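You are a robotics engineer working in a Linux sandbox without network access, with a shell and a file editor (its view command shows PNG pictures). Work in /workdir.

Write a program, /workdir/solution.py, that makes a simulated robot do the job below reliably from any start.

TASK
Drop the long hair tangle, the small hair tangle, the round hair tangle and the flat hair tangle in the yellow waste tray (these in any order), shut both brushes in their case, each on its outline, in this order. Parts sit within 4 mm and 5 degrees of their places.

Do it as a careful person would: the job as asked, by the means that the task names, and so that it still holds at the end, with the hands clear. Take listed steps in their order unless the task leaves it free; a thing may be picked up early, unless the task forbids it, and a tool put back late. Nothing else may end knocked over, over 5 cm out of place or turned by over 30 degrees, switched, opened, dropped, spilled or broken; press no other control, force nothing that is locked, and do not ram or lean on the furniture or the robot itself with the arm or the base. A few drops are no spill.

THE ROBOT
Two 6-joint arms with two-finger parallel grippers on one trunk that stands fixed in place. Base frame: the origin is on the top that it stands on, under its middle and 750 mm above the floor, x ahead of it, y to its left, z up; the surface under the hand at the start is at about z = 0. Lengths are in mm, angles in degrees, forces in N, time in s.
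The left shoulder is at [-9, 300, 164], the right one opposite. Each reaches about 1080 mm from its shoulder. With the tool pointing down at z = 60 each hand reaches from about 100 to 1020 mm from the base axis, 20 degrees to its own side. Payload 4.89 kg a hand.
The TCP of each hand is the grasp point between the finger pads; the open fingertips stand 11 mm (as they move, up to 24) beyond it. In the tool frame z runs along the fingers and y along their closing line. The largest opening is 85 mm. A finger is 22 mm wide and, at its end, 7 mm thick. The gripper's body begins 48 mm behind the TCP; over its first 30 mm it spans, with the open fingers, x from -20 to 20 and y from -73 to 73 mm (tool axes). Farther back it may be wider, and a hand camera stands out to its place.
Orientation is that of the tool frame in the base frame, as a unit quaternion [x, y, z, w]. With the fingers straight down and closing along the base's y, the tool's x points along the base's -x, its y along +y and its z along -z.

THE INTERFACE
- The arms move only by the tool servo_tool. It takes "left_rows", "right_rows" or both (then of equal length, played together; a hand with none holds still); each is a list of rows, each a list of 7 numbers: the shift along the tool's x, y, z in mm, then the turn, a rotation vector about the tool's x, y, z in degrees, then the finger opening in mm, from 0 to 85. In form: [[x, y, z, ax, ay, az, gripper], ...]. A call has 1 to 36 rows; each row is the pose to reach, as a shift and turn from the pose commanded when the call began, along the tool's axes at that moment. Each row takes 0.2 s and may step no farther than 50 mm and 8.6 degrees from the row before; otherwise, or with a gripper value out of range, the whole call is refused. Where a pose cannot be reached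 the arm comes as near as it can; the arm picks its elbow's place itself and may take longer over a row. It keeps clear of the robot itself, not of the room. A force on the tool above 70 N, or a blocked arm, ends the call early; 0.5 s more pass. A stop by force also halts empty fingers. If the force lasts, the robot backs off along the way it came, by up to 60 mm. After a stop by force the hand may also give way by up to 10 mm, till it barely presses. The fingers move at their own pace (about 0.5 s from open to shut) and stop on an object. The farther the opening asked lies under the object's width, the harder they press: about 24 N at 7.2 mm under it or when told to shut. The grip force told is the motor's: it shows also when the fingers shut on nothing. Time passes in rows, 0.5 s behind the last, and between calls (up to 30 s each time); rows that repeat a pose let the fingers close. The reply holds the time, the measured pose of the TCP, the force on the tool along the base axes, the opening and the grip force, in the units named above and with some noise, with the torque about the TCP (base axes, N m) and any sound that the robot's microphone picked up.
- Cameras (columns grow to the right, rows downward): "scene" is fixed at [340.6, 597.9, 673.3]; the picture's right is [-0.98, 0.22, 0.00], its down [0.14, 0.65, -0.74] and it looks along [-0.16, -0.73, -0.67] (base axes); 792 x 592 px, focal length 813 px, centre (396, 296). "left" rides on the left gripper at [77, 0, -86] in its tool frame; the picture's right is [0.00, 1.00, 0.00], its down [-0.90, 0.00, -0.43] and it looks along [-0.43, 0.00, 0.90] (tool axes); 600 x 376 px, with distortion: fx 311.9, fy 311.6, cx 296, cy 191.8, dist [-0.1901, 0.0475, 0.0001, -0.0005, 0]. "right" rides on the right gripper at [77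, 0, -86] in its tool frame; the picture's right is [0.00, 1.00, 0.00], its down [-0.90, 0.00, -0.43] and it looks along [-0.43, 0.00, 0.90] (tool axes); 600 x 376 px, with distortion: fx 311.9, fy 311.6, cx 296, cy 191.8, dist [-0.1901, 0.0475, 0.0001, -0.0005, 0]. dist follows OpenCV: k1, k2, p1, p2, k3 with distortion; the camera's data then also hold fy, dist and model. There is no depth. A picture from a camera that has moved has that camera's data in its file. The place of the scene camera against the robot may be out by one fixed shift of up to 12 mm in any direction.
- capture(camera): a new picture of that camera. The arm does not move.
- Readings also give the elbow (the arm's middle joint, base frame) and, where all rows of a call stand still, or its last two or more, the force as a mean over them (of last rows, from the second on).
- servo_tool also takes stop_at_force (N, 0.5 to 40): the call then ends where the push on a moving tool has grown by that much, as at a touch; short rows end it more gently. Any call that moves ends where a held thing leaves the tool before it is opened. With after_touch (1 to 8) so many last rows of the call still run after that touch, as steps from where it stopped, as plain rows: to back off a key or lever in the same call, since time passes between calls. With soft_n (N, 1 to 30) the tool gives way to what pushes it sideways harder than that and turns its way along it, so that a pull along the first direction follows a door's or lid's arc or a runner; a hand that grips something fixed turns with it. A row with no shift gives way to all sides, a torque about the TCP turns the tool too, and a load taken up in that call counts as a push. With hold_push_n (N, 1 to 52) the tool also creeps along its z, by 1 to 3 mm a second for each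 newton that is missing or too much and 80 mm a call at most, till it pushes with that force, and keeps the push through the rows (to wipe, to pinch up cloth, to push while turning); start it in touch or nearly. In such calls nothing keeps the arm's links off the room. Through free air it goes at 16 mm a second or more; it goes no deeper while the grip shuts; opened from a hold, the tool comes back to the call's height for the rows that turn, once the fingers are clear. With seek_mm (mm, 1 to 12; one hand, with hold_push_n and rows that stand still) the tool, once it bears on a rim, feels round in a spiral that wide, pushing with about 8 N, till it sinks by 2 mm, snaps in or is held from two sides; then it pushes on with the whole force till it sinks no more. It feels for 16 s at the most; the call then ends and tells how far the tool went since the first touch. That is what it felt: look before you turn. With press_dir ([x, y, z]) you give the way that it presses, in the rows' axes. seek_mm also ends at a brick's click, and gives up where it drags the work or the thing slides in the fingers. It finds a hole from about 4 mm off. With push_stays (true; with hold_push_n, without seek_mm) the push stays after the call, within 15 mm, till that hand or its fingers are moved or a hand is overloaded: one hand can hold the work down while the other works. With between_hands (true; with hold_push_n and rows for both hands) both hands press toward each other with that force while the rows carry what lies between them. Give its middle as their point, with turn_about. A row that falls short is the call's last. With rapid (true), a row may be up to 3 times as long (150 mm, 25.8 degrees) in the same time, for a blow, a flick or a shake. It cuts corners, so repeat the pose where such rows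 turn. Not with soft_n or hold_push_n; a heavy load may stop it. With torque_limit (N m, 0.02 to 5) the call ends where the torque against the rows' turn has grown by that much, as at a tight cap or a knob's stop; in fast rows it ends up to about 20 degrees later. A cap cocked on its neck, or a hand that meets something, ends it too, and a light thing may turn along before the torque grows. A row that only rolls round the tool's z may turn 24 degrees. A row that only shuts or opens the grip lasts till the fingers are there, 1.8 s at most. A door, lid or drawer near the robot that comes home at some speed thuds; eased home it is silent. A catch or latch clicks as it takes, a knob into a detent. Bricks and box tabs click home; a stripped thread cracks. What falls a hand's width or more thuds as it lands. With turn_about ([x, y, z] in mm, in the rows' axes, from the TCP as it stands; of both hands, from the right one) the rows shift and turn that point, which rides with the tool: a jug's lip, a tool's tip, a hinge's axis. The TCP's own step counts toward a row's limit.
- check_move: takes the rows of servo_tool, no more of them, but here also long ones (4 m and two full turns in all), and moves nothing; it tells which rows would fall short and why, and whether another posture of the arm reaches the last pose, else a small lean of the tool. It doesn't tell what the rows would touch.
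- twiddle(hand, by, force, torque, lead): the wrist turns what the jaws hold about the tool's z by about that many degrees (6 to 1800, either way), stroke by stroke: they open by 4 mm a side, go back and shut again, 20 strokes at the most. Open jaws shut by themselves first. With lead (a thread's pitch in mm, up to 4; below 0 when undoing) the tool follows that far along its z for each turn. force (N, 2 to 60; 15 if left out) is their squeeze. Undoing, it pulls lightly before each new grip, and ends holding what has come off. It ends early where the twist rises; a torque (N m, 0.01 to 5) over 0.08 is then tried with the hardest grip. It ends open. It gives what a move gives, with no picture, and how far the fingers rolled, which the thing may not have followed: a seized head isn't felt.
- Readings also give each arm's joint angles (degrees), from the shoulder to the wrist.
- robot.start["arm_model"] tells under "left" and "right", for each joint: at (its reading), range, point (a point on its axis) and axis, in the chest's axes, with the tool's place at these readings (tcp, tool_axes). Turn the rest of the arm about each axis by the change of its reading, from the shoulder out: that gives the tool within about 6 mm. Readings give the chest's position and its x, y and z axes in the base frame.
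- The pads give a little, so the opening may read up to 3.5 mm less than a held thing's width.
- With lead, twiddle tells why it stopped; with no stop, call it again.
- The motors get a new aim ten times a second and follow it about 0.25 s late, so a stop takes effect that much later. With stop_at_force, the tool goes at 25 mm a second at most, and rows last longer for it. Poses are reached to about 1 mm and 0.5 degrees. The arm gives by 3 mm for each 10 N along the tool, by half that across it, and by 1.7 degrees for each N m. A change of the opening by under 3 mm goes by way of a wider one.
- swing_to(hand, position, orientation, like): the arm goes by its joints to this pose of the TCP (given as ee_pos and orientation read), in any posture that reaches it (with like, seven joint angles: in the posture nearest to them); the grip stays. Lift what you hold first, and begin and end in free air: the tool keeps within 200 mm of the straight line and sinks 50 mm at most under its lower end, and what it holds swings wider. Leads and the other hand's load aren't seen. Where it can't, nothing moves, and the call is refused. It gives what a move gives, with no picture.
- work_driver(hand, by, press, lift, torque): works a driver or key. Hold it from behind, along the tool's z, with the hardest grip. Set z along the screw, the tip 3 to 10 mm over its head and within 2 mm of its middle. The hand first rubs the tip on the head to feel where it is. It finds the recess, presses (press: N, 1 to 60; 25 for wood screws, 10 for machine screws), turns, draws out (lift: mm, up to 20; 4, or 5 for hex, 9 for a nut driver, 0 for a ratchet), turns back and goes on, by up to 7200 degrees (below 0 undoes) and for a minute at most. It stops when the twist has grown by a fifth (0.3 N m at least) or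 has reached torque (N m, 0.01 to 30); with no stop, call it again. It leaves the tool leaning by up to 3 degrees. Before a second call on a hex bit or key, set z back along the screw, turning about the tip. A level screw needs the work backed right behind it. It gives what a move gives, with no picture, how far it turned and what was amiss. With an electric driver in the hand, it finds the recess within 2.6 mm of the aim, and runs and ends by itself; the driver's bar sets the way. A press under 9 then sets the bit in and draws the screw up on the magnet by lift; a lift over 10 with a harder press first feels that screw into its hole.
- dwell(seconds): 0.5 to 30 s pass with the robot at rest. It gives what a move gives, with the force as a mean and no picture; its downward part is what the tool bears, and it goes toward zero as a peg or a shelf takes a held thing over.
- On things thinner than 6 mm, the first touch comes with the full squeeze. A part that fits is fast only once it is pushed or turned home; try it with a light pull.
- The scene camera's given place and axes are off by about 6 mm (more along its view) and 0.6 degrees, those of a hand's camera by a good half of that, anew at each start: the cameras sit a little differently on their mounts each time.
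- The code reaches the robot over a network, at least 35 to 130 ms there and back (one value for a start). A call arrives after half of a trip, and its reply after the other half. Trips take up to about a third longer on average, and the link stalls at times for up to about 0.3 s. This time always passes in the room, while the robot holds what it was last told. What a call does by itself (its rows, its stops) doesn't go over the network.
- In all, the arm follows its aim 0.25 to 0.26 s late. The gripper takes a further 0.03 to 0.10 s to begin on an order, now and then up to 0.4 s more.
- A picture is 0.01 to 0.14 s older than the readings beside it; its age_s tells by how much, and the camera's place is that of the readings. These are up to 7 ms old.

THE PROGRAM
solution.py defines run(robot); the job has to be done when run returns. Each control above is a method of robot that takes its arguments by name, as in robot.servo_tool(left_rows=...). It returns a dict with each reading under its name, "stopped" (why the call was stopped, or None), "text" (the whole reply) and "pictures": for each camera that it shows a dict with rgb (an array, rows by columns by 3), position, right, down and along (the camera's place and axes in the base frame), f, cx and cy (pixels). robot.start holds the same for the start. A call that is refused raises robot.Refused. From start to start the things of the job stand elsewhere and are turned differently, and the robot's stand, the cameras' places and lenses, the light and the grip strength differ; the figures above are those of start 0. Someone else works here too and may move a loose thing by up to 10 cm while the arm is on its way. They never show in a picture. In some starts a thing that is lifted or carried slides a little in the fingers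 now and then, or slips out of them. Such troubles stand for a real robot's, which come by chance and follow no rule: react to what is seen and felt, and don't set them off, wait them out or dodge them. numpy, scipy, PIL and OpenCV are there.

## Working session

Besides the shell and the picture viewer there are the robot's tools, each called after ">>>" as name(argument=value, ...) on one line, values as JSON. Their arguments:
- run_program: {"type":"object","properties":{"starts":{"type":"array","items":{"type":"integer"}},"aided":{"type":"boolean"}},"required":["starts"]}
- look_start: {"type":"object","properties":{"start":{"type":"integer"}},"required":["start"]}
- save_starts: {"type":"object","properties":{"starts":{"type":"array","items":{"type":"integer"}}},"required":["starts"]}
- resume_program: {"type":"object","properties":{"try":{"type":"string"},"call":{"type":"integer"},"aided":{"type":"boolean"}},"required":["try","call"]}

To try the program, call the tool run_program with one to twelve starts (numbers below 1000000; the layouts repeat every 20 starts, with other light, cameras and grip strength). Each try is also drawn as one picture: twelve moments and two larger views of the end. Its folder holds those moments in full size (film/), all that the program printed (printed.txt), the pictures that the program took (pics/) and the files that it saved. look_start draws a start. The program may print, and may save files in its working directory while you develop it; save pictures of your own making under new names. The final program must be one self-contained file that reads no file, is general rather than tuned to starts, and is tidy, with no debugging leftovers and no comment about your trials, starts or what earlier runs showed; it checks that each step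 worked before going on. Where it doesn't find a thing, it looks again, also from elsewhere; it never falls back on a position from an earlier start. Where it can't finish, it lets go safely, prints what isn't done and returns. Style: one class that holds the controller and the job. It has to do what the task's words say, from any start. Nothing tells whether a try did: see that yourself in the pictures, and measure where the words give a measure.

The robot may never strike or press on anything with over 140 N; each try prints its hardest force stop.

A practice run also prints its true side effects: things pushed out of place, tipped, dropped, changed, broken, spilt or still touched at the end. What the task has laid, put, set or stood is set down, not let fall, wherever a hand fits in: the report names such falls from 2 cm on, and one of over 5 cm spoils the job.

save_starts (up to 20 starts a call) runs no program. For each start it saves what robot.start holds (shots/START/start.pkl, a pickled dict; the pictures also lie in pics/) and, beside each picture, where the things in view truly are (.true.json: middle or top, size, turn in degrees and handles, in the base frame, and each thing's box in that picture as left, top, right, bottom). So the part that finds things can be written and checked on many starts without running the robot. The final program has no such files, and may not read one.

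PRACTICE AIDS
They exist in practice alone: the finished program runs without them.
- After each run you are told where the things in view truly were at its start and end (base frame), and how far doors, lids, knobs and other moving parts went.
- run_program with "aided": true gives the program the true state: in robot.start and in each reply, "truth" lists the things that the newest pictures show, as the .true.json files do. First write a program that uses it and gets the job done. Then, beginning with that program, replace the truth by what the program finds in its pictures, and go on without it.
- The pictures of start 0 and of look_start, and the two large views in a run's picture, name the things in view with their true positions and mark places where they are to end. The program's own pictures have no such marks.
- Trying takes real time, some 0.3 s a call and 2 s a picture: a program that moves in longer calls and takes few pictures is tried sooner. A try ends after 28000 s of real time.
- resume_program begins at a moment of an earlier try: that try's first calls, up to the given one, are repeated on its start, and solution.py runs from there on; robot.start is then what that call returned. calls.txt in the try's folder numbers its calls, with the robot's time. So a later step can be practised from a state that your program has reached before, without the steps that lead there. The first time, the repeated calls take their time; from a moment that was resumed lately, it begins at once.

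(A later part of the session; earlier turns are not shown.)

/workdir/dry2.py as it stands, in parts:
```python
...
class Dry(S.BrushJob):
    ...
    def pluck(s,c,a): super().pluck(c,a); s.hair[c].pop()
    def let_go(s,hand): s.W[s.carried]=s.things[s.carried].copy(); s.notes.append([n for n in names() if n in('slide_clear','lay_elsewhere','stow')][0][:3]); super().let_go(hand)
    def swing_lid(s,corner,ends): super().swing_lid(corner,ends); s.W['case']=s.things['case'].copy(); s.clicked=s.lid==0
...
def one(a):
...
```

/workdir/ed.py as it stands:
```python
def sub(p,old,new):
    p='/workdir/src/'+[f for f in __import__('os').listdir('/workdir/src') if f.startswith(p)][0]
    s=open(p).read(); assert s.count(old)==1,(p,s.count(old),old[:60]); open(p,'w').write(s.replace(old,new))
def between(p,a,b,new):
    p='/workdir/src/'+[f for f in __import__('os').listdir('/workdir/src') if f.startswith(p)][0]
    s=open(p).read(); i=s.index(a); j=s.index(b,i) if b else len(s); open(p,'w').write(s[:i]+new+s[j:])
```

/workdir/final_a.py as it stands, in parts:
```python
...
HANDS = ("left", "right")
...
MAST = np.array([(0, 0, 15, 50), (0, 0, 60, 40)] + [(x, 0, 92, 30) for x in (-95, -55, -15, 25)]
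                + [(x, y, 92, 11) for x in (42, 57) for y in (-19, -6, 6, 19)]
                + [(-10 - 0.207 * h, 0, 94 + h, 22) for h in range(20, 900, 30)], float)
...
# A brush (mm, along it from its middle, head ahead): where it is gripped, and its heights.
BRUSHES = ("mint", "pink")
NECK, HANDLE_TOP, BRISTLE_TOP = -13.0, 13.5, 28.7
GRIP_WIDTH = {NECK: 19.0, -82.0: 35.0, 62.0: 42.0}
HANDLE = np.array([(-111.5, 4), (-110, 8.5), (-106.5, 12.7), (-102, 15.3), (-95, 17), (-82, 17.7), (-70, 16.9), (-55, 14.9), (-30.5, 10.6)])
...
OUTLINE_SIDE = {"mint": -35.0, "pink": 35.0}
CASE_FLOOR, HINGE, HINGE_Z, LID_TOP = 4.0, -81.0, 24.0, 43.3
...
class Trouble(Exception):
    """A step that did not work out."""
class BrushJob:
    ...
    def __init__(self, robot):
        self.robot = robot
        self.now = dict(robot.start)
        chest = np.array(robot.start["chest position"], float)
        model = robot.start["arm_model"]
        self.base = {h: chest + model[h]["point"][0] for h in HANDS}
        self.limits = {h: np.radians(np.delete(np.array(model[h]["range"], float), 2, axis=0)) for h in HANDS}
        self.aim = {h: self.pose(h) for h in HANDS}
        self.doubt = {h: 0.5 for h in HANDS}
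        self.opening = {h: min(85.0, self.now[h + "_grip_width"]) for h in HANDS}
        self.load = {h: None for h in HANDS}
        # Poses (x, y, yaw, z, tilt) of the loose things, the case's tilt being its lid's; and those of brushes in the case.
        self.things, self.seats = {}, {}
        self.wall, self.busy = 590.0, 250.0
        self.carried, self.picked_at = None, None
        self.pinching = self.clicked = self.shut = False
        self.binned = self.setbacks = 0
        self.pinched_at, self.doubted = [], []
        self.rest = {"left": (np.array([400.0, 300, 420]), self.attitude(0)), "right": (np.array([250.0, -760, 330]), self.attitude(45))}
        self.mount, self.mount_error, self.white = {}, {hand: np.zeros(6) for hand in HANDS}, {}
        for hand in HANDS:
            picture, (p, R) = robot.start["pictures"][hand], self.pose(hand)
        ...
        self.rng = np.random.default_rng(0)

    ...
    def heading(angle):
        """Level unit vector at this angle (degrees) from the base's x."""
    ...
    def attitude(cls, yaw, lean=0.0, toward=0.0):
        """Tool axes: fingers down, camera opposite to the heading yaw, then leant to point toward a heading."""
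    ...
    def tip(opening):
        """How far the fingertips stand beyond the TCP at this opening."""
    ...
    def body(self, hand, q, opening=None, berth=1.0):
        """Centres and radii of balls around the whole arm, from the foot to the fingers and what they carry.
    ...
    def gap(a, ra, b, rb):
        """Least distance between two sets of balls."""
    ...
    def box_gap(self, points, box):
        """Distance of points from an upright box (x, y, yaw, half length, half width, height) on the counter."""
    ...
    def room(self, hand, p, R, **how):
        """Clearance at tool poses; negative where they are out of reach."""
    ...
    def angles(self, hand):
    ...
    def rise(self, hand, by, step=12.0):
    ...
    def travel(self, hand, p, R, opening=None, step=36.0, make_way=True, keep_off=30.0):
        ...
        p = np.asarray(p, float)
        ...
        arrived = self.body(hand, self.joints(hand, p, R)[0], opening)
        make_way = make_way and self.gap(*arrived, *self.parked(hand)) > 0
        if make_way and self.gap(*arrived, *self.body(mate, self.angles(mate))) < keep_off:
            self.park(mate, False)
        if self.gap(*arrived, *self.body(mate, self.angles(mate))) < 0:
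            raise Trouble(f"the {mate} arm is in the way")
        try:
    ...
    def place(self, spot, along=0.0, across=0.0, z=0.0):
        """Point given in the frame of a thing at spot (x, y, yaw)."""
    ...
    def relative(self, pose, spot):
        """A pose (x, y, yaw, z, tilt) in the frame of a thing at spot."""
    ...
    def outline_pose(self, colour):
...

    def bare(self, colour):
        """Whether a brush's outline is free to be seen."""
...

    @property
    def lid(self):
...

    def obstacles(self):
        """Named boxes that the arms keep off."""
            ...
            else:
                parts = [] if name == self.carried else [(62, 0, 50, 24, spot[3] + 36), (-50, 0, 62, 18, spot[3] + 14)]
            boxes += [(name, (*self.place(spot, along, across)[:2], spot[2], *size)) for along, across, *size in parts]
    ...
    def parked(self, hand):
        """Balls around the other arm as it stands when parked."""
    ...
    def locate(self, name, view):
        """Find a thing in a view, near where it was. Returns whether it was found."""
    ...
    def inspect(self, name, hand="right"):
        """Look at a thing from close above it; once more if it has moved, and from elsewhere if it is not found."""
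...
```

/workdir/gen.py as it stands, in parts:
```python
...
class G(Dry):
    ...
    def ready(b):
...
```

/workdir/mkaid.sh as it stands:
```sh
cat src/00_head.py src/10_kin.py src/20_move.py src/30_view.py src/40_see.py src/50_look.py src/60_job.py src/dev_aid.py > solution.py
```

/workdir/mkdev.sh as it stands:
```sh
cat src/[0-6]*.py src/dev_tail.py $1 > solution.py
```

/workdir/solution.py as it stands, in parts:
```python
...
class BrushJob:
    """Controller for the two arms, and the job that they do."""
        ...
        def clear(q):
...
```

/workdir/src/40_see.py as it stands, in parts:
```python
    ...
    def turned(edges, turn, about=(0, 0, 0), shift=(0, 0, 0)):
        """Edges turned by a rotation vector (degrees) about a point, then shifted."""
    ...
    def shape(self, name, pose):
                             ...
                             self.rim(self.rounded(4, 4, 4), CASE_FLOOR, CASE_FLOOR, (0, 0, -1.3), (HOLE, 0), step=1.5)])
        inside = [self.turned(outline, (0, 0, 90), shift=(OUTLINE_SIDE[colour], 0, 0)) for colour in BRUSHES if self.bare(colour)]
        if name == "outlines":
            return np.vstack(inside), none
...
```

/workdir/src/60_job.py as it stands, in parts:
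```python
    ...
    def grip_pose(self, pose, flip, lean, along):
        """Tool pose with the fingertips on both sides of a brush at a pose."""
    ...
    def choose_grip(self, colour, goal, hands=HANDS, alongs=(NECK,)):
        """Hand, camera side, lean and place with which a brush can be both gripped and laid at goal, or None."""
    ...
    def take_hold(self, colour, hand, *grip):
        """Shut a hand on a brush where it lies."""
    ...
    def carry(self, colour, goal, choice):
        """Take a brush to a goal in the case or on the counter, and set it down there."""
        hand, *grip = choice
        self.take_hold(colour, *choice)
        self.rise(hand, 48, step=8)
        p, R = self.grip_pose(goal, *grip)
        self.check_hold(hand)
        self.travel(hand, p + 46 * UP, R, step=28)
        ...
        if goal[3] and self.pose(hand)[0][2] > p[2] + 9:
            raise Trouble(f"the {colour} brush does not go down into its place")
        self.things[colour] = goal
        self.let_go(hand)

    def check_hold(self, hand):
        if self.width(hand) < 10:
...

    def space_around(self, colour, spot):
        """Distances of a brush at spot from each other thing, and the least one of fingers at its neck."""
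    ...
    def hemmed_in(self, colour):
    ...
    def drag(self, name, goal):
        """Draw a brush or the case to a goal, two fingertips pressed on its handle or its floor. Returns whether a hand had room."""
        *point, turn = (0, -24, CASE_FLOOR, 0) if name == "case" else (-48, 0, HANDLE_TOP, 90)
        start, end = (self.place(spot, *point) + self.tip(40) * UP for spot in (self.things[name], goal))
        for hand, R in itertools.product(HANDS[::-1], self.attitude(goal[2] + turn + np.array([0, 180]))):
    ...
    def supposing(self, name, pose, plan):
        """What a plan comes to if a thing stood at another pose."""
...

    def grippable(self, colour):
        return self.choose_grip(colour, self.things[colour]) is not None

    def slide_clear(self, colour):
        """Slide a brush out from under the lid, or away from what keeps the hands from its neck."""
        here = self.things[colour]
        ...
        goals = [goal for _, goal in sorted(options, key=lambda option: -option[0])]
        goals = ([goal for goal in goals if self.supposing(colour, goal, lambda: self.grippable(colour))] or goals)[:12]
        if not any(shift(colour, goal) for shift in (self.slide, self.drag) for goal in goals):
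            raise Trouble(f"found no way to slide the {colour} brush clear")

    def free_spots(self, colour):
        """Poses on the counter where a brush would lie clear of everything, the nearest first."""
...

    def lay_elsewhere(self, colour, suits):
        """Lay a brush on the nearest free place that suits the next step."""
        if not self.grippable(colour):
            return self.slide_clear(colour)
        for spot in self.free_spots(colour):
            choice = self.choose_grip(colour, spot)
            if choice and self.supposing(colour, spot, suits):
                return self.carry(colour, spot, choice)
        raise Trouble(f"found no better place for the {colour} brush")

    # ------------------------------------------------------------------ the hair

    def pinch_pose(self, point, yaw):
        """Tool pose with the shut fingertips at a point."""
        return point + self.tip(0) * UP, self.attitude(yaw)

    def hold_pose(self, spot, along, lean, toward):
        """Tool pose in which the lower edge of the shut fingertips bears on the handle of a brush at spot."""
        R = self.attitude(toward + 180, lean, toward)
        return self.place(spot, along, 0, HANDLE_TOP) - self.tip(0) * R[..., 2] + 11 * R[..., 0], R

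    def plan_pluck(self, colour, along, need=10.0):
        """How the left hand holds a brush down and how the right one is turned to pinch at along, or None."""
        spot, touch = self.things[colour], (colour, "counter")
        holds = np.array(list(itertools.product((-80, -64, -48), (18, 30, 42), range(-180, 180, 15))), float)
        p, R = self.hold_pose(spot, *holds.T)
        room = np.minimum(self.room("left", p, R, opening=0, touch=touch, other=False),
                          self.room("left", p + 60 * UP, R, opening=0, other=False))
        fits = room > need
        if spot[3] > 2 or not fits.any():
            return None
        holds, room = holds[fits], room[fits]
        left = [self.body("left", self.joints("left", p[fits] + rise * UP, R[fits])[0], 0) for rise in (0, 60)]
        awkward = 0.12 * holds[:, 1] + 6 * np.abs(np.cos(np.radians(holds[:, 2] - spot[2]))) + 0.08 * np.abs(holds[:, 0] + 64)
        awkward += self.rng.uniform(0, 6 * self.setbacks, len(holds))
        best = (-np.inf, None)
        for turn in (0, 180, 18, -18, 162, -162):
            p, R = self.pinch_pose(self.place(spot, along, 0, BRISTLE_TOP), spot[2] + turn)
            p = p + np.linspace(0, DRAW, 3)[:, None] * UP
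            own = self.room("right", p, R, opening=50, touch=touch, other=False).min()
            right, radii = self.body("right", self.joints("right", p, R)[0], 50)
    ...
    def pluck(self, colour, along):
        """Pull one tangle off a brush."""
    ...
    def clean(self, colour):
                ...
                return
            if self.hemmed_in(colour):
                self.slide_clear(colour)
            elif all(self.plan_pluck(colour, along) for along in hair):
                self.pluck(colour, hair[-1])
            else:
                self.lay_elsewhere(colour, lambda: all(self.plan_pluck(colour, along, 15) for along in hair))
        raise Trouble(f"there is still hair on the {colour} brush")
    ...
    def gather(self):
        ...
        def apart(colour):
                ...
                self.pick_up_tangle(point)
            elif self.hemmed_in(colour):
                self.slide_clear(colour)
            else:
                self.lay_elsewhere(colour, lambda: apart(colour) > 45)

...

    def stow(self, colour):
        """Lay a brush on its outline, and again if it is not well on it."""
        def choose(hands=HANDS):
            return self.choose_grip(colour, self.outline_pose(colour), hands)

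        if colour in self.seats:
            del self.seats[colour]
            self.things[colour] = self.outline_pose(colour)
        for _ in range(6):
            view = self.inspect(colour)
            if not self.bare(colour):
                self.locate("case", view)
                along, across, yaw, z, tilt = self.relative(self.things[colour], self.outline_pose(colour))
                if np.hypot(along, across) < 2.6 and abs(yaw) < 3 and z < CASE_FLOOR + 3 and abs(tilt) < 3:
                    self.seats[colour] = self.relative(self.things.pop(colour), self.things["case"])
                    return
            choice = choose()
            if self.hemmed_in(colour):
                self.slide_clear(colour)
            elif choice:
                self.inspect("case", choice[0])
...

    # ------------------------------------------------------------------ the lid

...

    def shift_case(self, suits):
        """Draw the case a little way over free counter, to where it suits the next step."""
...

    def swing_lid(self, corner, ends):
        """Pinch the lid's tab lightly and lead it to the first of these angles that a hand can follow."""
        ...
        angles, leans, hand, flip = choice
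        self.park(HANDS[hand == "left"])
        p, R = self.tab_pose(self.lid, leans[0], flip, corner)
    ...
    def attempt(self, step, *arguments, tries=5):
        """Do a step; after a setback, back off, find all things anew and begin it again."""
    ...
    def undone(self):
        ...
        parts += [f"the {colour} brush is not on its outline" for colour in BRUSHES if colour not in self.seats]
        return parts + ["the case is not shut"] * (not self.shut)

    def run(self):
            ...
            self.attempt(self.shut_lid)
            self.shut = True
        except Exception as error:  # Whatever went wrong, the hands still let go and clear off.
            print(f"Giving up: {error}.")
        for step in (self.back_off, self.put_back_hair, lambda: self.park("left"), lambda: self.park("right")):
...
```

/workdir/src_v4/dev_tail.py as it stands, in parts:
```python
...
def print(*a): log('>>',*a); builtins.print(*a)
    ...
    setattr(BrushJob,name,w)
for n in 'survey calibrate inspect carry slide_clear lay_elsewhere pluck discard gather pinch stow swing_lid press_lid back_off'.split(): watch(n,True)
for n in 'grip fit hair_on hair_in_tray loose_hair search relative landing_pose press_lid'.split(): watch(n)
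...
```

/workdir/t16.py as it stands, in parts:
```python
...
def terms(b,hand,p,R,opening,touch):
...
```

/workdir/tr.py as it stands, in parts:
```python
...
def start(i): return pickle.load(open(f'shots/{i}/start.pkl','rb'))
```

View /workdir/v/a.png

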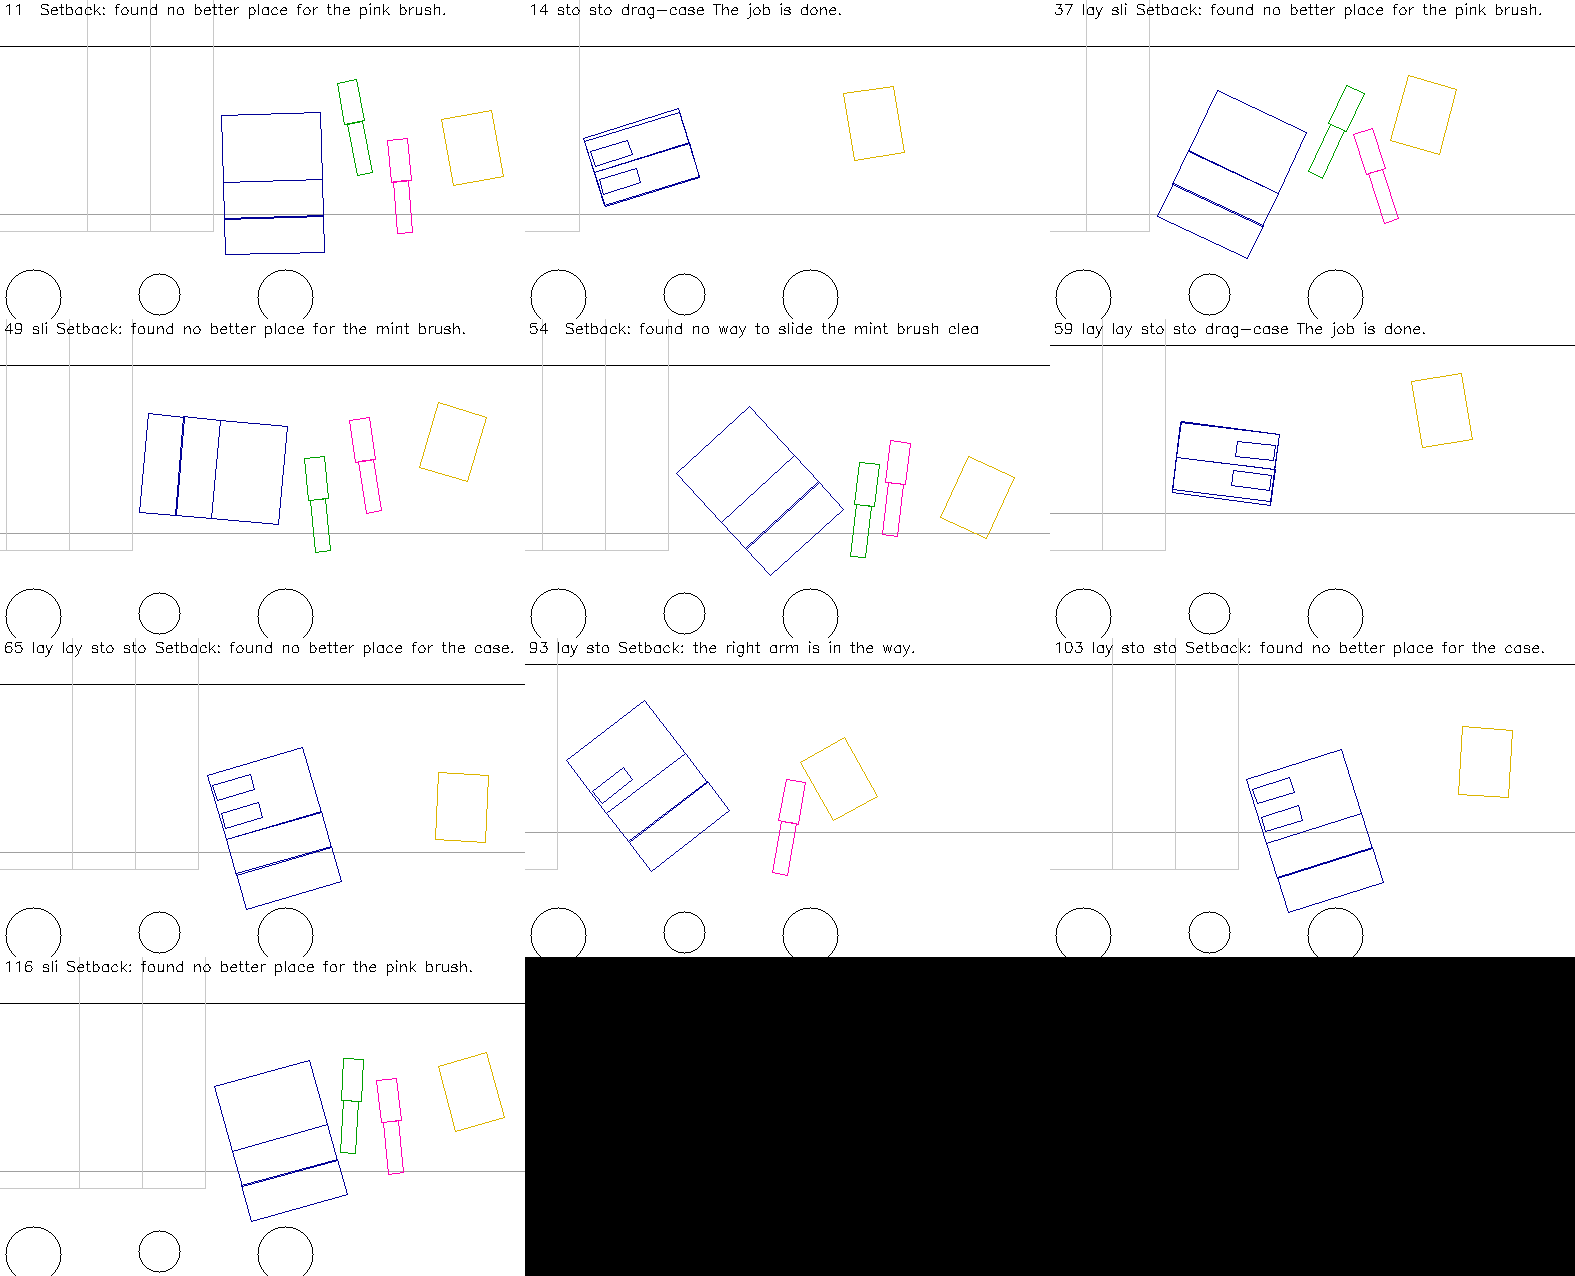

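```bash
cd /workdir; cat > t20.py <<'E'
from gshow import *
from multiprocessing import Pool
def row(a):
    yaw,x=a; b=G(0); b.things={}; b.wall=590; b.busy=1000; b.aim=dict(b.rest); s=''
    for y in range(-250,-751,-50):
        b.things={'pink':np.array([x,y,yaw,0,0.])}
        ok=[n for n in (15,10) if all(b.plan_pluck('pink',al,n) for al in (44,87))]
        s+=('#' if 15 in ok else '+' if ok else '.')+(' ' if b.grippable('pink') else 'g')
    return s
if __name__=='__main__':
    yaws=(40,0,-40,-80,-120); xs=range(480,199,-40)
    with Pool(2) as p: R=p.map(row,[(y,x) for x in xs for y in yaws])
    print('y -250..-750; yaws',yaws)
    for i,x in enumerate(xs): print(x,' | '.join(R[i*5:i*5+5]))
E
time python3 t20.py
```

```text
y -250..-750; yaws (40, 0, -40, -80, -120)
480 . . . . . . . . . . .  | . . . . . . . . . . .  | . . . . . . . . . . .  | # # # # # # # # . . .  | # # # # # # # . . . . 
440 # # # + . . . . . . .  | . . . . . . . . . . .  | # # # # # # # # . . .  | # # # # # # # # # . .  | # # # # # # # # . . . 
400 # # # + . . . . . . .  | # # # # # # # . . . .  | # # # # # # # # . . .  | # # # # # # # # + . .  | # # # # # # # # . . . 
360 # # + . . . . . . . .  | # # # # # # + . . . .  | # # # # # # # # . . .  | # # # # # # # # . . .  | # # # # # # # # . . . 
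320 # + . . . . . . . . .  | # # # # + . . . . . .  | # # # # # # # . . . .  | # # # # # # # # . . .  | . . . . . # # # . . . 
280 + . . . .g.g. . . . .  | # + . . . . . . . . .  | # # + .g.g. . . . . .  | + . . .g.g. . . . . .  | . . . . . . . + . . . 
240 . . .g.g.g.g.g. . . .  | # .g.g.g.g.g. . . . .  | # .g.g.g.g.g. . . . .  | . . .g.g.g.g.g. . . .  | . . . . .g.g.g. . . . 
200 . .g.g.g.g.g.g. . . .  | . .g.g.g.g.g.g.g. . .  | . .g.g.g.g.g.g. . . .  | . . .g.g.g.g.g. . . .  | . . . .g.g.g.g. . . . 
real	4m52.760s
user	7m1.561s
sys	1m42.339s
```

```bash
cd /workdir; python3 - <<'E'
from ed import *
between('30','    def bare(self','    @property','''    def lying_on(self, outline):
        """The loose brush that covers an outline or is on its way there, or None."""
        goal = self.outline_pose(outline)
        return next((name for name in BRUSHES if name in self.things and np.linalg.norm((self.things[name] - goal)[:2]) < 25), None)

''')
sub('40','''        inside = [self.turned(outline, (0, 0, 90), shift=(OUTLINE_SIDE[colour], 0, 0)) for colour in BRUSHES if self.bare(colour)]
''','''        inside = [self.turned(outline, (0, 0, 90), shift=(side, 0, 0)) for colour, side in OUTLINE_SIDE.items()
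                  if colour not in self.seats and not self.lying_on(colour)]
''')
sub('20','''        make_way = make_way and self.gap(*arrived, *self.parked(hand)) > 0
''','''        make_way = make_way and self.gap(*arrived, *self.parked(hand)) > -15
''')
sub('20','''*self.body(mate, self.angles(mate))) < 0:''','''*self.body(mate, self.angles(mate))) < -15:''')
sub('00','''BRUSHES = ("mint", "pink")
''','''BRUSHES = ("mint", "pink")
OTHER = dict(zip(HANDS + BRUSHES, HANDS[::-1] + BRUSHES[::-1]))
''')
sub('60','''        self.take_hold(colour, *choice)
        self.rise(hand, 48, step=8)
''','''        self.take_hold(colour, *choice)
        self.things[colour] = goal
        self.rise(hand, 48, step=8)
''')
sub('60','''            raise Trouble(f"the {colour} brush does not go down into its place")
        self.things[colour] = goal
''','''            raise Trouble(f"the {colour} brush does not go down into its place")
''')
sub('60','''    def check_hold(self, hand):''','''    def lay_in(self, colour, outline):
        """Carry a brush to an outline, as the camera of the carrying hand finds it. Returns whether a hand had room for that."""
        choice = self.choose_grip(colour, self.outline_pose(outline))
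        if not choice:
            return False
        self.inspect("case", choice[0])
        choice = self.choose_grip(colour, self.outline_pose(outline), choice[:1])
        if choice:
            self.carry(colour, self.outline_pose(outline), choice)
        return True

    def check_hold(self, hand):''')
sub('60','''    def space_around(self''','''    # ------------------------------------------------------------------ making room

    def space_around(self''')
sub('60','''        *point, turn = (0, -24, CASE_FLOOR, 0) if name == "case" else (-48, 0, HANDLE_TOP, 90)
''','''        *point, turn = (0, -24, LID_TOP if self.shut else CASE_FLOOR, 0) if name == "case" else (-48, 0, HANDLE_TOP, 90)
''')
sub('60','two fingertips pressed on its handle or its floor. Returns whether a hand had room.','with two fingertips pressed on it. Returns whether a hand had room for that.')
sub('60','''    def grippable(self, colour):
        return self.choose_grip(colour, self.things[colour]) is not None
''','''    def liftable(self, colour):
        """Whether a hand can take a brush by its neck where it lies."""
        return not self.hemmed_in(colour) and self.choose_grip(colour, self.things[colour]) is not None
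''')
sub('60','''or away from what keeps the hands from its neck."""''','''or away from what keeps the hands from its neck. Returns whether it could."""''')
sub('60','lambda: self.grippable(colour))]','lambda: self.liftable(colour))]')
sub('60','''        if not any(shift(colour, goal) for shift in (self.slide, self.drag) for goal in goals):
            raise Trouble(f"found no way to slide the {colour} brush clear")
''','''        return any(shift(colour, goal) for shift in (self.slide, self.drag) for goal in goals)
''')
between('60','    def lay_elsewhere(self','    # ------------------------------------------------------------------ the hair','''    def lay_elsewhere(self, colour, suits):
        """Lay a brush on the nearest free place that suits the next step. Returns whether there was one."""
        for spot in self.free_spots(colour):
            choice = self.choose_grip(colour, spot)
            if choice and self.supposing(colour, spot, suits):
                self.carry(colour, spot, choice)
                return True
        return False

    def set_aside(self, colour):
        """Get a brush out of the other one's way: it waits in the case, on the other's outline. Returns whether it could be moved."""
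        if colour in self.seats or self.things[colour][3] > 2:
            return False
        self.inspect(colour)
        return self.lay_in(colour, OTHER[colour]) if self.liftable(colour) else self.slide_clear(colour)

    def relocate(self, colour, suits):
        """Make one move toward getting a brush to a place that suits the next step."""
        moved = self.lay_elsewhere(colour, suits) if self.liftable(colour) else self.slide_clear(colour)
        if not moved and not self.set_aside(OTHER[colour]):
            raise Trouble(f"found no better place for the {colour} brush")

    def shift_case(self, suits):
        """Draw the case over free counter to the nearest place that suits the next step."""
        def space(spot):
            points = self.place(spot, *np.meshgrid(np.linspace(-243 if self.lid > 120 else -100, 80, 9), np.linspace(-118, 118, 7)))
            return min((self.wall - points[..., 0]).min(), np.linalg.norm(points, axis=-1).min() - MAST[0, 3],
                       *(self.box_gap(points, box).min() for name, box in self.obstacles() if name not in ("case", "counter")))

        here = self.things["case"]
        for far, way in itertools.product((25, 50, 90, 130), (0, 45, -45, 90, -90, 135, -135, 180)):
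            shift = far * np.append(self.heading(here[2] + way), (0, 0))
            free = min(space(here + shift / 2), space(here + shift)) >= min(space(here), 10)
            if free and self.supposing("case", here + shift, suits) and self.drag("case", here + shift):
                self.case_shift += shift
                return
        raise Trouble("found no better place for the case")

    def put_back_case(self):
        """Draw the shut case back to where it stood before it was shifted."""
        if np.linalg.norm(self.case_shift) > 30:
            self.inspect("case")
            if not self.drag("case", self.things["case"] - self.case_shift):
                raise Trouble("no hand can draw the case back")
        self.case_shift[:] = 0

''')
s=open('src/60_job.py').read(); i=s.rindex('    def shift_case(self'); j=s.index('    def swing_lid(self'); open('src/60_job.py','w').write(s[:i]+s[j:])
sub('60','''            if self.hemmed_in(colour):
                self.slide_clear(colour)
            elif all(self.plan_pluck(colour, along) for along in hair):
                self.pluck(colour, hair[-1])
            else:
                self.lay_elsewhere(colour, lambda''','''            if not self.hemmed_in(colour) and all(self.plan_pluck(colour, along) for along in hair):
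                self.pluck(colour, hair[-1])
            else:
                self.relocate(colour, lambda''')
sub('60','''            elif self.hemmed_in(colour):
                self.slide_clear(colour)
            else:
                self.lay_elsewhere(colour, lambda: apart(colour) > 45)''','''            else:
                self.relocate(colour, lambda: apart(colour) > 45)''')
between('60','    def stow(self','    # ------------------------------------------------------------------ the lid','''    def stow(self, colour):
        """Lay a brush on its outline, and again if it is not well on it."""
        if colour in self.seats:
            del self.seats[colour]
            self.things[colour] = self.outline_pose(colour)
        for _ in range(7):
            if self.lying_on(colour) == OTHER[colour]:
                self.stow(OTHER[colour])
            view = self.inspect(colour)
            if self.lying_on(colour):
                self.locate("case", view)
                along, across, yaw, z, tilt = self.relative(self.things[colour], self.outline_pose(colour))
                if np.hypot(along, across) < 2.6 and abs(yaw) < 3 and z < CASE_FLOOR + 3 and abs(tilt) < 3:
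                    self.seats[colour] = self.relative(self.things.pop(colour), self.things["case"])
                    return
            if self.hemmed_in(colour) or not self.lay_in(colour, colour):
                self.relocate(colour, lambda: self.choose_grip(colour, self.outline_pose(colour)))
        raise Trouble(f"the {colour} brush does not lie on its outline")

''')
sub('60','''            self.shut = True
''','''            self.shut = True
            self.attempt(self.put_back_case, tries=3)
''')
sub('60','''        return parts + ["the case is not shut"] * (not self.shut)''','''        return parts + ["the case is not shut"] * (not self.shut) + ["the case is not back in its place"] * bool(self.case_shift.any())''')
sub('00','''        self.pinched_at, self.doubted = [], []
''','''        self.pinched_at, self.doubted, self.case_shift = [], [], np.zeros(5)
''')
import glob
for f in glob.glob('src/[0-6]*.py'):
    s=open(f).read(); open(f,'w').write(s.replace('HANDS[hand == "left"]','OTHER[hand]'))
s=open('dry2.py').read()
s=s.replace("if n in('slide_clear','lay_elsewhere','stow')][0][:3]","if n in('slide_clear','lay_elsewhere','set_aside','stow')][0][:3]"); open('dry2.py','w').write(s)
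s=open('src/dev_tail.py').read(); open('src/dev_tail.py','w').write(s.replace("slide_clear lay_elsewhere","slide_clear lay_elsewhere set_aside drag"))
E
grep -n 'bare\b\|grippable' src/[0-6]*.py; timeout 570 python3 gen.py 1 0 11,14,37,49,54,59,65,93,103,116
```

```text
src/40_see.py:212:        """Area (square mm) that hair covers round the next bare point of the tray's floor."""
src/60_job.py:307:        """The next bare point of the tray's floor."""Traceback (most recent call last):
  File "<stdin>", line 148, in <module>
  File "/workdir/ed.py", line 3, in sub
    s=open(p).read(); assert s.count(old)==1,(p,s.count(old),old[:60]); open(p,'w').write(s.replace(old,new))
                             ^^^^^^^^^^^^^^^
AssertionError: ('/workdir/src/00_head.py', 0, '        self.pinched_at, self.doubted = [], []\n')
multiprocessing.pool.RemoteTraceback: 
"""
Traceback (most recent call last):
  File "/workdir/gen.py", line 40, in one3
    with contextlib.redirect_stdout(o): b.run()
                                        ~~~~~^^
  File "sol", line 1480, in run
  File "sol", line 1458, in undone
AttributeError: 'G' object has no attribute 'case_shift'
"""

The above exception was the direct cause of the following exception:

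Traceback (most recent call last):
  File "/workdir/gen.py", line 46, in <module>
    for r in pool.imap_unordered(one3,[(s,int(sys.argv[2]),int(sys.argv[1])) for s in seeds]): print(r,flush=True)
             ~~~~~~~~~~~~~~~~~~~^^^^^^^^^^^^^^^^^^^^^^^^^^^^^^^^^^^^^^^^^^^^^^^^^^^^^^^^^^^^^
AttributeError: 'G' object has no attribute 'case_shift'
```

```bash
cd /workdir; python3 - <<'E'
from ed import *
sub('10','''        self.pinched_at, self.doubted = [], []
''','''        self.pinched_at, self.doubted, self.case_shift = [], [], np.zeros(5)
''') if 'self.pinched_at, self.doubted = [], []' in open('src/10_kin.py').read() else print('?')
import glob
for f in glob.glob('src/[0-6]*.py'):
    s=open(f).read(); open(f,'w').write(s.replace('HANDS[hand == "left"]','OTHER[hand]'))
s=open('dry2.py').read()
s=s.replace("if n in('slide_clear','lay_elsewhere','stow')][0][:3]","if n in('slide_clear','lay_elsewhere','set_aside','stow')][0][:3]"); open('dry2.py','w').write(s)
s=open('src/dev_tail.py').read(); open('src/dev_tail.py','w').write(s.replace("slide_clear lay_elsewhere","slide_clear lay_elsewhere set_aside drag"))
E
grep -n 'OTHER = \|case_shift' src/[0-6]*.py | cut -c1-120; timeout 570 python3 gen.py 1 0 11,14,37,49,54,59,65,93,103,116
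```

```text
src/00_head.py:27:OTHER = dict(zip(HANDS + BRUSHES, HANDS[::-1] + BRUSHES[::-1]))
src/10_kin.py:18:        self.pinched_at, self.doubted, self.case_shift = [], [], np.zeros(5)
src/60_job.py:212:                self.case_shift += shift
src/60_job.py:218:        if np.linalg.norm(self.case_shift) > 30:
src/60_job.py:220:            if not self.drag("case", self.things["case"] - self.case_shift):
src/60_job.py:222:        self.case_shift[:] = 0
src/60_job.py:577:        return parts + ["the case is not shut"] * (not self.shut) + ["the case is not back in its plac
14  cpu 25 route 0 sto sto drag-case | ok 
11  cpu 100 route 0 set lay sto sto drag-case drag-case | ok 
37  cpu 104 route 0 lay sli set lay sto sto | ok 
49  cpu 80 route 0 sli set lay lay sto sto | ok 
54  cpu 67 route 0  | found no better place for the mint brush. 
59  cpu 61 route 0 lay lay sto sto drag-case | ok 
65  cpu 68 route 0 lay lay sto sto drag-case drag-case | ok 
93  cpu 29 route 0 lay sto sto | ok 
103  cpu 46 route 0 lay sto sto drag-case drag-case | ok 
116  cpu 110 route 0 sli set lay sto sto drag-case drag-case | ok 
```

```bash
cd /workdir; cat > t21.py <<'E'
from gshow import *
from t16 import terms
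import itertools
b=G(int(sys.argv[1]),int(sys.argv[2])).ready(); b.aim=dict(b.rest); print(b.things)
for c in S.BRUSHES:
    here=b.things[c]; print(c,b.space_around(c,here),'hemmed',b.hemmed_in(c),'liftable',b.liftable(c),'pluck',[bool(b.plan_pluck(c,x)) for x in b.hair[c]])
    for al in S.GRIP_WIDTH: print('  ',al,[terms(b,'right',*b.grip_pose(here,0,lean,al),S.GRIP_WIDTH[al]+16,(c,'counter')) for lean in (0,12,-12,25,-25)])
    p=b.place(here,-48,0,13.5)+b.tip(40)*S.UP; print('   drag',[terms(b,h,p,b.attitude(here[2]+t),40,(c,'counter')) for h in S.HANDS for t in (90,-90)])
E
python3 t21.py 54 0; (python3 gen.py 1 1 200 300 > g2.log 2>&1 &)
```

```text
{'case': array([ 353.95, -121.55,   42.46,    0.  ,  176.  ]), 'mint': array([ 244.63, -425.94,   -6.92,    0.  ,    0.  ]), 'pink': array([ 295.97, -501.63,   -6.58,    0.  ,    0.  ]), 'tray': array([ 275.58, -698.1 , -114.59,    0.  ,    0.  ])}
mint (array([154.04,  87.43,  28.27,  20.71,  26.89, 161.56, 435.42, 585.41, 735.41, 222.1 ]), np.float64(22.069551584567375)) hemmed False liftable False pluck [False, False]
   -13.0 ['selfup:-51', 'selfup:-122', 'selfup:-21', 'slack:-135', 'mint:-2']
   -82.0 ['selfup:-111', 'slack:-150', 'selfup:-79', 'slack:-190', 'selfup:-56']
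   62.0 ['selfup:-9', 'selfup:-64', 'pink:-2', 'selfup:-103', 'pink:-3']
   drag ['mate:-103', 'mate:-103', 'selfup:-98', 'selfup:-98']
pink (array([222.45, 158.35,  98.62,  20.66,  33.36,  98.66, 511.67, 661.67, 811.67, 170.69]), np.float64(19.974196178359122)) hemmed False liftable False pluck [False, False]
   -13.0 ['selfup:-15', 'selfup:-60', 'mint:1', 'selfup:-114', 'pink:-2']
   -82.0 ['selfup:-52', 'selfup:-120', 'selfup:-15', 'slack:-118', 'mint:3']
   62.0 ['mint:-0', 'selfup:-12', 'mint:6', 'selfup:-77', 'pink:6']
   drag ['mate:-108', 'mate:-108', 'selfup:-29', 'selfup:-29']
```

```bash
cd /workdir; python3 - <<'E'
from ed import *
sub('30','[(62, 0, 50, 24, spot[3] + 36), (-50, 0, 62, 18, spot[3] + 14)]','[(67, 0, 45, 24, spot[3] + 36), (-45, 0, 67, 18, spot[3] + 14)]')
E
python3 t21.py 54 0 | grep -v drag; python3 gen.py 1 0 54,54 | head -1; sleep 300;  wc -l g2.log; grep -v '| ok' g2.log
```

```text
{'case': array([ 353.95, -121.55,   42.46,    0.  ,  176.  ]), 'mint': array([ 244.63, -425.94,   -6.92,    0.  ,    0.  ]), 'pink': array([ 295.97, -501.63,   -6.58,    0.  ,    0.  ]), 'tray': array([ 275.58, -698.1 , -114.59,    0.  ,    0.  ])}
mint (array([154.04,  87.43,  28.27,  20.71,  26.83, 161.56, 435.42, 585.41, 735.41, 222.1 ]), np.float64(22.069551584567375)) hemmed False liftable True pluck [False, False]
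   -13.0 ['selfup:-51', 'selfup:-122', 'selfup:-21', 'slack:-135', 'mint:3']
   -82.0 ['selfup:-111', 'slack:-150', 'selfup:-79', 'slack:-190', 'selfup:-56']
   62.0 ['selfup:-9', 'selfup:-64', 'pink:1', 'selfup:-103', 'pink:-3']
pink (array([222.45, 158.35,  98.62,  20.66,  33.36,  98.66, 511.67, 661.67, 811.67, 170.69]), np.float64(19.97419617835913)) hemmed False liftable False pluck [False, False]
   -13.0 ['selfup:-15', 'selfup:-60', 'mint:1', 'selfup:-114', 'mint:1']
   -82.0 ['selfup:-52', 'selfup:-120', 'selfup:-15', 'slack:-118', 'mint:10']
   62.0 ['mint:-0', 'selfup:-12', 'mint:6', 'selfup:-77', 'pink:6']
54  cpu 54 route 0 lay lay sto sto | ok 
25 g2.log
207 tray cpu 37 route 0  | found no better place for the mint brush. 
213 tray cpu 27 route 0 set | found no better place for the pink brush. Traceback (most recent call last):
  File "/workdir/gen.py", line 46, in <module>
    for r in pool.imap_unordered(one3,[(s,int(sys.argv[2]),int(sys.argv[1])) for s in seeds]): print(r,flush=True)
                                                                                               ~~~~~^^^^^^^^^^^^^^
BrokenPipeError: [Errno 32] Broken pipe
Exception ignored on flushing sys.stdout:
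BrokenPipeError: [Errno 32] Broken pipe
```

```bash
cd /workdir; cat > force.py <<'E'


# ---- forced rare paths
_lay,_swing,_cg=BrushJob.lay_elsewhere,BrushJob.choose_swing,BrushJob.choose_grip
ST={}
def lay_elsewhere(self,c,suits):
    if not ST.get('lay'):
        ST['lay']=1; print('FORCED no place for',c); return False
    return _lay(self,c,suits)
def choose_swing(self,corner,ends):
    here=self.things['case']; ST.setdefault('case',here.copy())
    if corner==ST['corner'] and np.linalg.norm((here-ST['case'])[:2])<ST['far']: return None
    return _swing(self,corner,ends)
BrushJob.lay_elsewhere,BrushJob.choose_swing=lay_elsewhere,choose_swing
_run=run
def run(robot):
    r=np.random.default_rng(int(np.asarray(robot.start['pictures']['scene']['rgb']).sum())); ST.clear()
    ST.update(corner=r.choice([1,1,-1]),far=r.choice([45,85]),lean=r.choice([-25,-25,25])); print('FORCED',ST); _run(robot)
E
cat > mkforce.sh <<'E'
sh mkdev.sh force.py
sed -i 's/- 0.2 \* abs(lean) - 12 \* (flip > 0)/+ 30 * (lean == ST["lean"]) - 12 * (flip > 0)/' solution.py
E
sh mkforce.sh; grep -c 'ST\["lean"\]' solution.py
```

```text
1
```

>>> run_program(starts=[61004,61007,61017])

```text
start 61004: the program ran to its end; ended at 619 s after 250 calls; force stops 0; side effects: none; picture: runs/043_start61004/film.png
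truly, at the start (base frame, mm): long hair tangle middle [292.0, -539.0, 32.0]; waste tray top [352.0, -745.0, 4.0], turned -91.0 degrees; small hair tangle middle [335.0, -544.0, 32.0]; round hair tangle middle [337.0, -407.0, 32.0]; flat hair tangle middle [299.0, -397.0, 32.0]; brush case middle [366.0, -176.0, 12.0], turned -75.0 degrees; mint hairbrush middle [261.0, -381.0, 14.0], turned -20.0 degrees; pink hairbrush middle [248.0, -544.0, 14.0], turned 0.0 degrees; brush case lid middle [325.0, -17.0, 16.0], turned to 175.4 degrees (shut 0.0, open 176.0); yellow waste tray middle [352.0, -745.0, 18.0], turned -91.0 degrees; old toothbrush middle [210.0, 65.0, 9.0], turned -10.0 degrees; brush-cleaning rake middle [201.0, 130.0, 7.0], turned 10.0 degrees; lilac hairbrush middle [256.0, 210.0, 14.0], turned 3.0 degrees; plastic cup middle [355.0, 300.0, 50.0], turned -90.0 degrees
truly, at the end (base frame, mm): long hair tangle middle [316.0, -760.0, 9.0]; waste tray top [352.0, -745.0, 4.0], turned -91.0 degrees; small hair tangle middle [387.0, -725.0, 8.0]; round hair tangle middle [395.0, -768.0, 11.0]; flat hair tangle middle [321.0, -722.0, 8.0]; brush case middle [373.0, -187.0, 12.0], turned -79.0 degrees; yellow waste tray middle [352.0, -745.0, 18.0], turned -91.0 degrees; plastic cup middle [355.0, 300.0, 50.0], turned -90.0 degrees; spray bottle middle [390.0, 545.0, 135.0], turned 0.0 degrees; hair dryer middle [417.0, 412.0, 35.0], turned -90.0 degrees; lilac hairbrush middle [256.0, 210.0, 14.0], turned 3.0 degrees; sponge middle [200.0, 300.0, 16.0]
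truly, parts that move: brush case lid turns from 0 (shut) to 176 (open) degrees: 175.4 at the start, -0 to 176 on the way, -0 at the end; hair dryer switch slides from 0 (shut) to 24 (open) mm: -0 at the start, -0 to -0 on the way, -0 at the end; top right table drawer slides from 0 (shut) to 344 (open) mm: 0 at the start, 0 to 0 on the way, 0 at the end
FORCED {'corner': np.int64(1), 'far': np.int64(45), 'lean': np.int64(-25)}
FORCED no place for mint
The job is done.
seats [array([-0.8, -0.4,  0. ]), array([ 0.5, -0.2, -0.4])]

start 61007: the program ran to its end; ended at 536 s after 232 calls; force stops 0; side effects: none; picture: runs/043_start61007/film.png
truly, at the start (base frame, mm): long hair tangle middle [358.0, -448.0, 32.0]; waste tray top [344.0, -612.0, 4.0], turned -72.0 degrees; small hair tangle middle [400.0, -453.0, 32.0]; round hair tangle middle [499.0, -328.0, 32.0]; flat hair tangle middle [460.0, -335.0, 32.0]; brush case middle [320.0, -121.0, 12.0], turned -137.0 degrees; mint hairbrush middle [420.0, -337.0, 14.0], turned 6.0 degrees; pink hairbrush middle [313.0, -452.0, 14.0], turned 0.0 degrees; brush case lid middle [439.0, -8.0, 15.0], turned to 176.0 degrees (shut 0.0, open 176.0); yellow waste tray middle [344.0, -612.0, 18.0], turned -72.0 degrees
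truly, at the end (base frame, mm): long hair tangle middle [317.0, -646.0, 9.0]; waste tray top [344.0, -612.0, 4.0], turned -72.0 degrees; small hair tangle middle [366.0, -572.0, 8.0]; round hair tangle middle [385.0, -625.0, 9.0]; flat hair tangle middle [302.0, -599.0, 8.0]; brush case middle [307.0, -128.0, 12.0], turned -136.0 degrees; mint hairbrush middle [332.0, -103.0, 19.0], turned -46.0 degrees; yellow waste tray middle [344.0, -612.0, 18.0], turned -72.0 degrees; plastic cup middle [405.0, 400.0, 50.0], turned -90.0 degrees; lilac hairbrush middle [306.0, 310.0, 14.0], turned 3.0 degrees; sponge middle [250.0, 400.0, 16.0]; brush-cleaning rake middle [251.0, 230.0, 7.0], turned 10.0 degrees
truly, parts that move: brush case lid turns from 0 (shut) to 176 (open) degrees: 176 at the start, -0 to 176 on the way, -0 at the end; top right table drawer slides from 0 (shut) to 344 (open) mm: 0 at the start, 0 to 0 on the way, 0 at the end
FORCED {'corner': np.int64(1), 'far': np.int64(85), 'lean': np.int64(25)}
FORCED no place for pink
The job is done.
seats [array([-0.4,  0.4,  0.6]), array([ 0.8, -1.4,  0.5])]

start 61017: the program ran to its end; ended at 724 s after 292 calls; force stops 0; side effects: none; picture: runs/043_start61017/film.png
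truly, at the start (base frame, mm): long hair tangle middle [405.0, -569.0, 32.0]; waste tray top [361.0, -701.0, 4.0], turned -103.0 degrees; small hair tangle middle [446.0, -580.0, 32.0]; round hair tangle middle [339.0, -482.0, 32.0]; flat hair tangle middle [299.0, -484.0, 32.0]; brush case middle [398.0, -296.0, 12.0], turned -110.0 degrees; mint hairbrush middle [259.0, -481.0, 14.0], turned -1.0 degrees; pink hairbrush middle [360.0, -568.0, 14.0], turned -7.0 degrees; brush case lid middle [455.0, -143.0, 15.0], turned to 176.0 degrees (shut 0.0, open 176.0); old toothbrush middle [260.0, 65.0, 8.0], turned -10.0 degrees; brush-cleaning rake middle [251.0, 130.0, 7.0], turned 10.0 degrees; yellow waste tray middle [361.0, -701.0, 18.0], turned -103.0 degrees; lilac hairbrush middle [306.0, 210.0, 14.0], turned 3.0 degrees; plastic cup middle [405.0, 300.0, 50.0], turned -90.0 degrees
truly, at the end (base frame, mm): long hair tangle middle [325.0, -713.0, 9.0]; waste tray top [361.0, -701.0, 4.0], turned -103.0 degrees; small hair tangle middle [390.0, -700.0, 8.0]; round hair tangle middle [400.0, -732.0, 9.0]; flat hair tangle middle [333.0, -678.0, 8.0]; brush case middle [396.0, -302.0, 12.0], turned -110.0 degrees; mint hairbrush middle [407.0, -270.0, 19.0], turned -20.0 degrees; pink hairbrush middle [384.0, -336.0, 19.0], turned -21.0 degrees; yellow waste tray middle [361.0, -701.0, 18.0], turned -103.0 degrees; plastic cup middle [405.0, 300.0, 50.0], turned -90.0 degrees; hair dryer switch middle [438.0, 446.0, 44.0], slid to -0.0 (shut 0.0, open 24.0); spray bottle middle [440.0, 545.0, 135.0], turned 0.0 degrees; hair dryer middle [467.0, 412.0, 35.0], turned -90.0 degrees; lilac hairbrush middle [306.0, 210.0, 14.0], turned 3.0 degrees; sponge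 middle [250.0, 300.0, 16.0]
truly, parts that move: brush case lid turns from 0 (shut) to 176 (open) degrees: 176 at the start, 83.7 to 176 on the way, 83.7 at the end; hair dryer switch slides from 0 (shut) to 24 (open) mm: -0 at the start, -0 to -0 on the way, -0 at the end; spray bottle trigger turns from 0 (shut) to 20 (open) degrees: -0 at the start, -0 to -0 on the way, -0 at the end
FORCED {'corner': np.int64(-1), 'far': np.int64(85), 'lean': np.int64(25)}
FORCED no place for mint
Setback: the lid is not where it was.
Setback: found no better place for the case.
Setback: could not find: case.
Setback: could not find: case.
Setback: could not find: case.
Giving up: too many setbacks.
Not done: the case is not shut.
seats [array([ 0.8,  0.9, -0.1]), array([ 1.6, -0.9, -0.2])]
```

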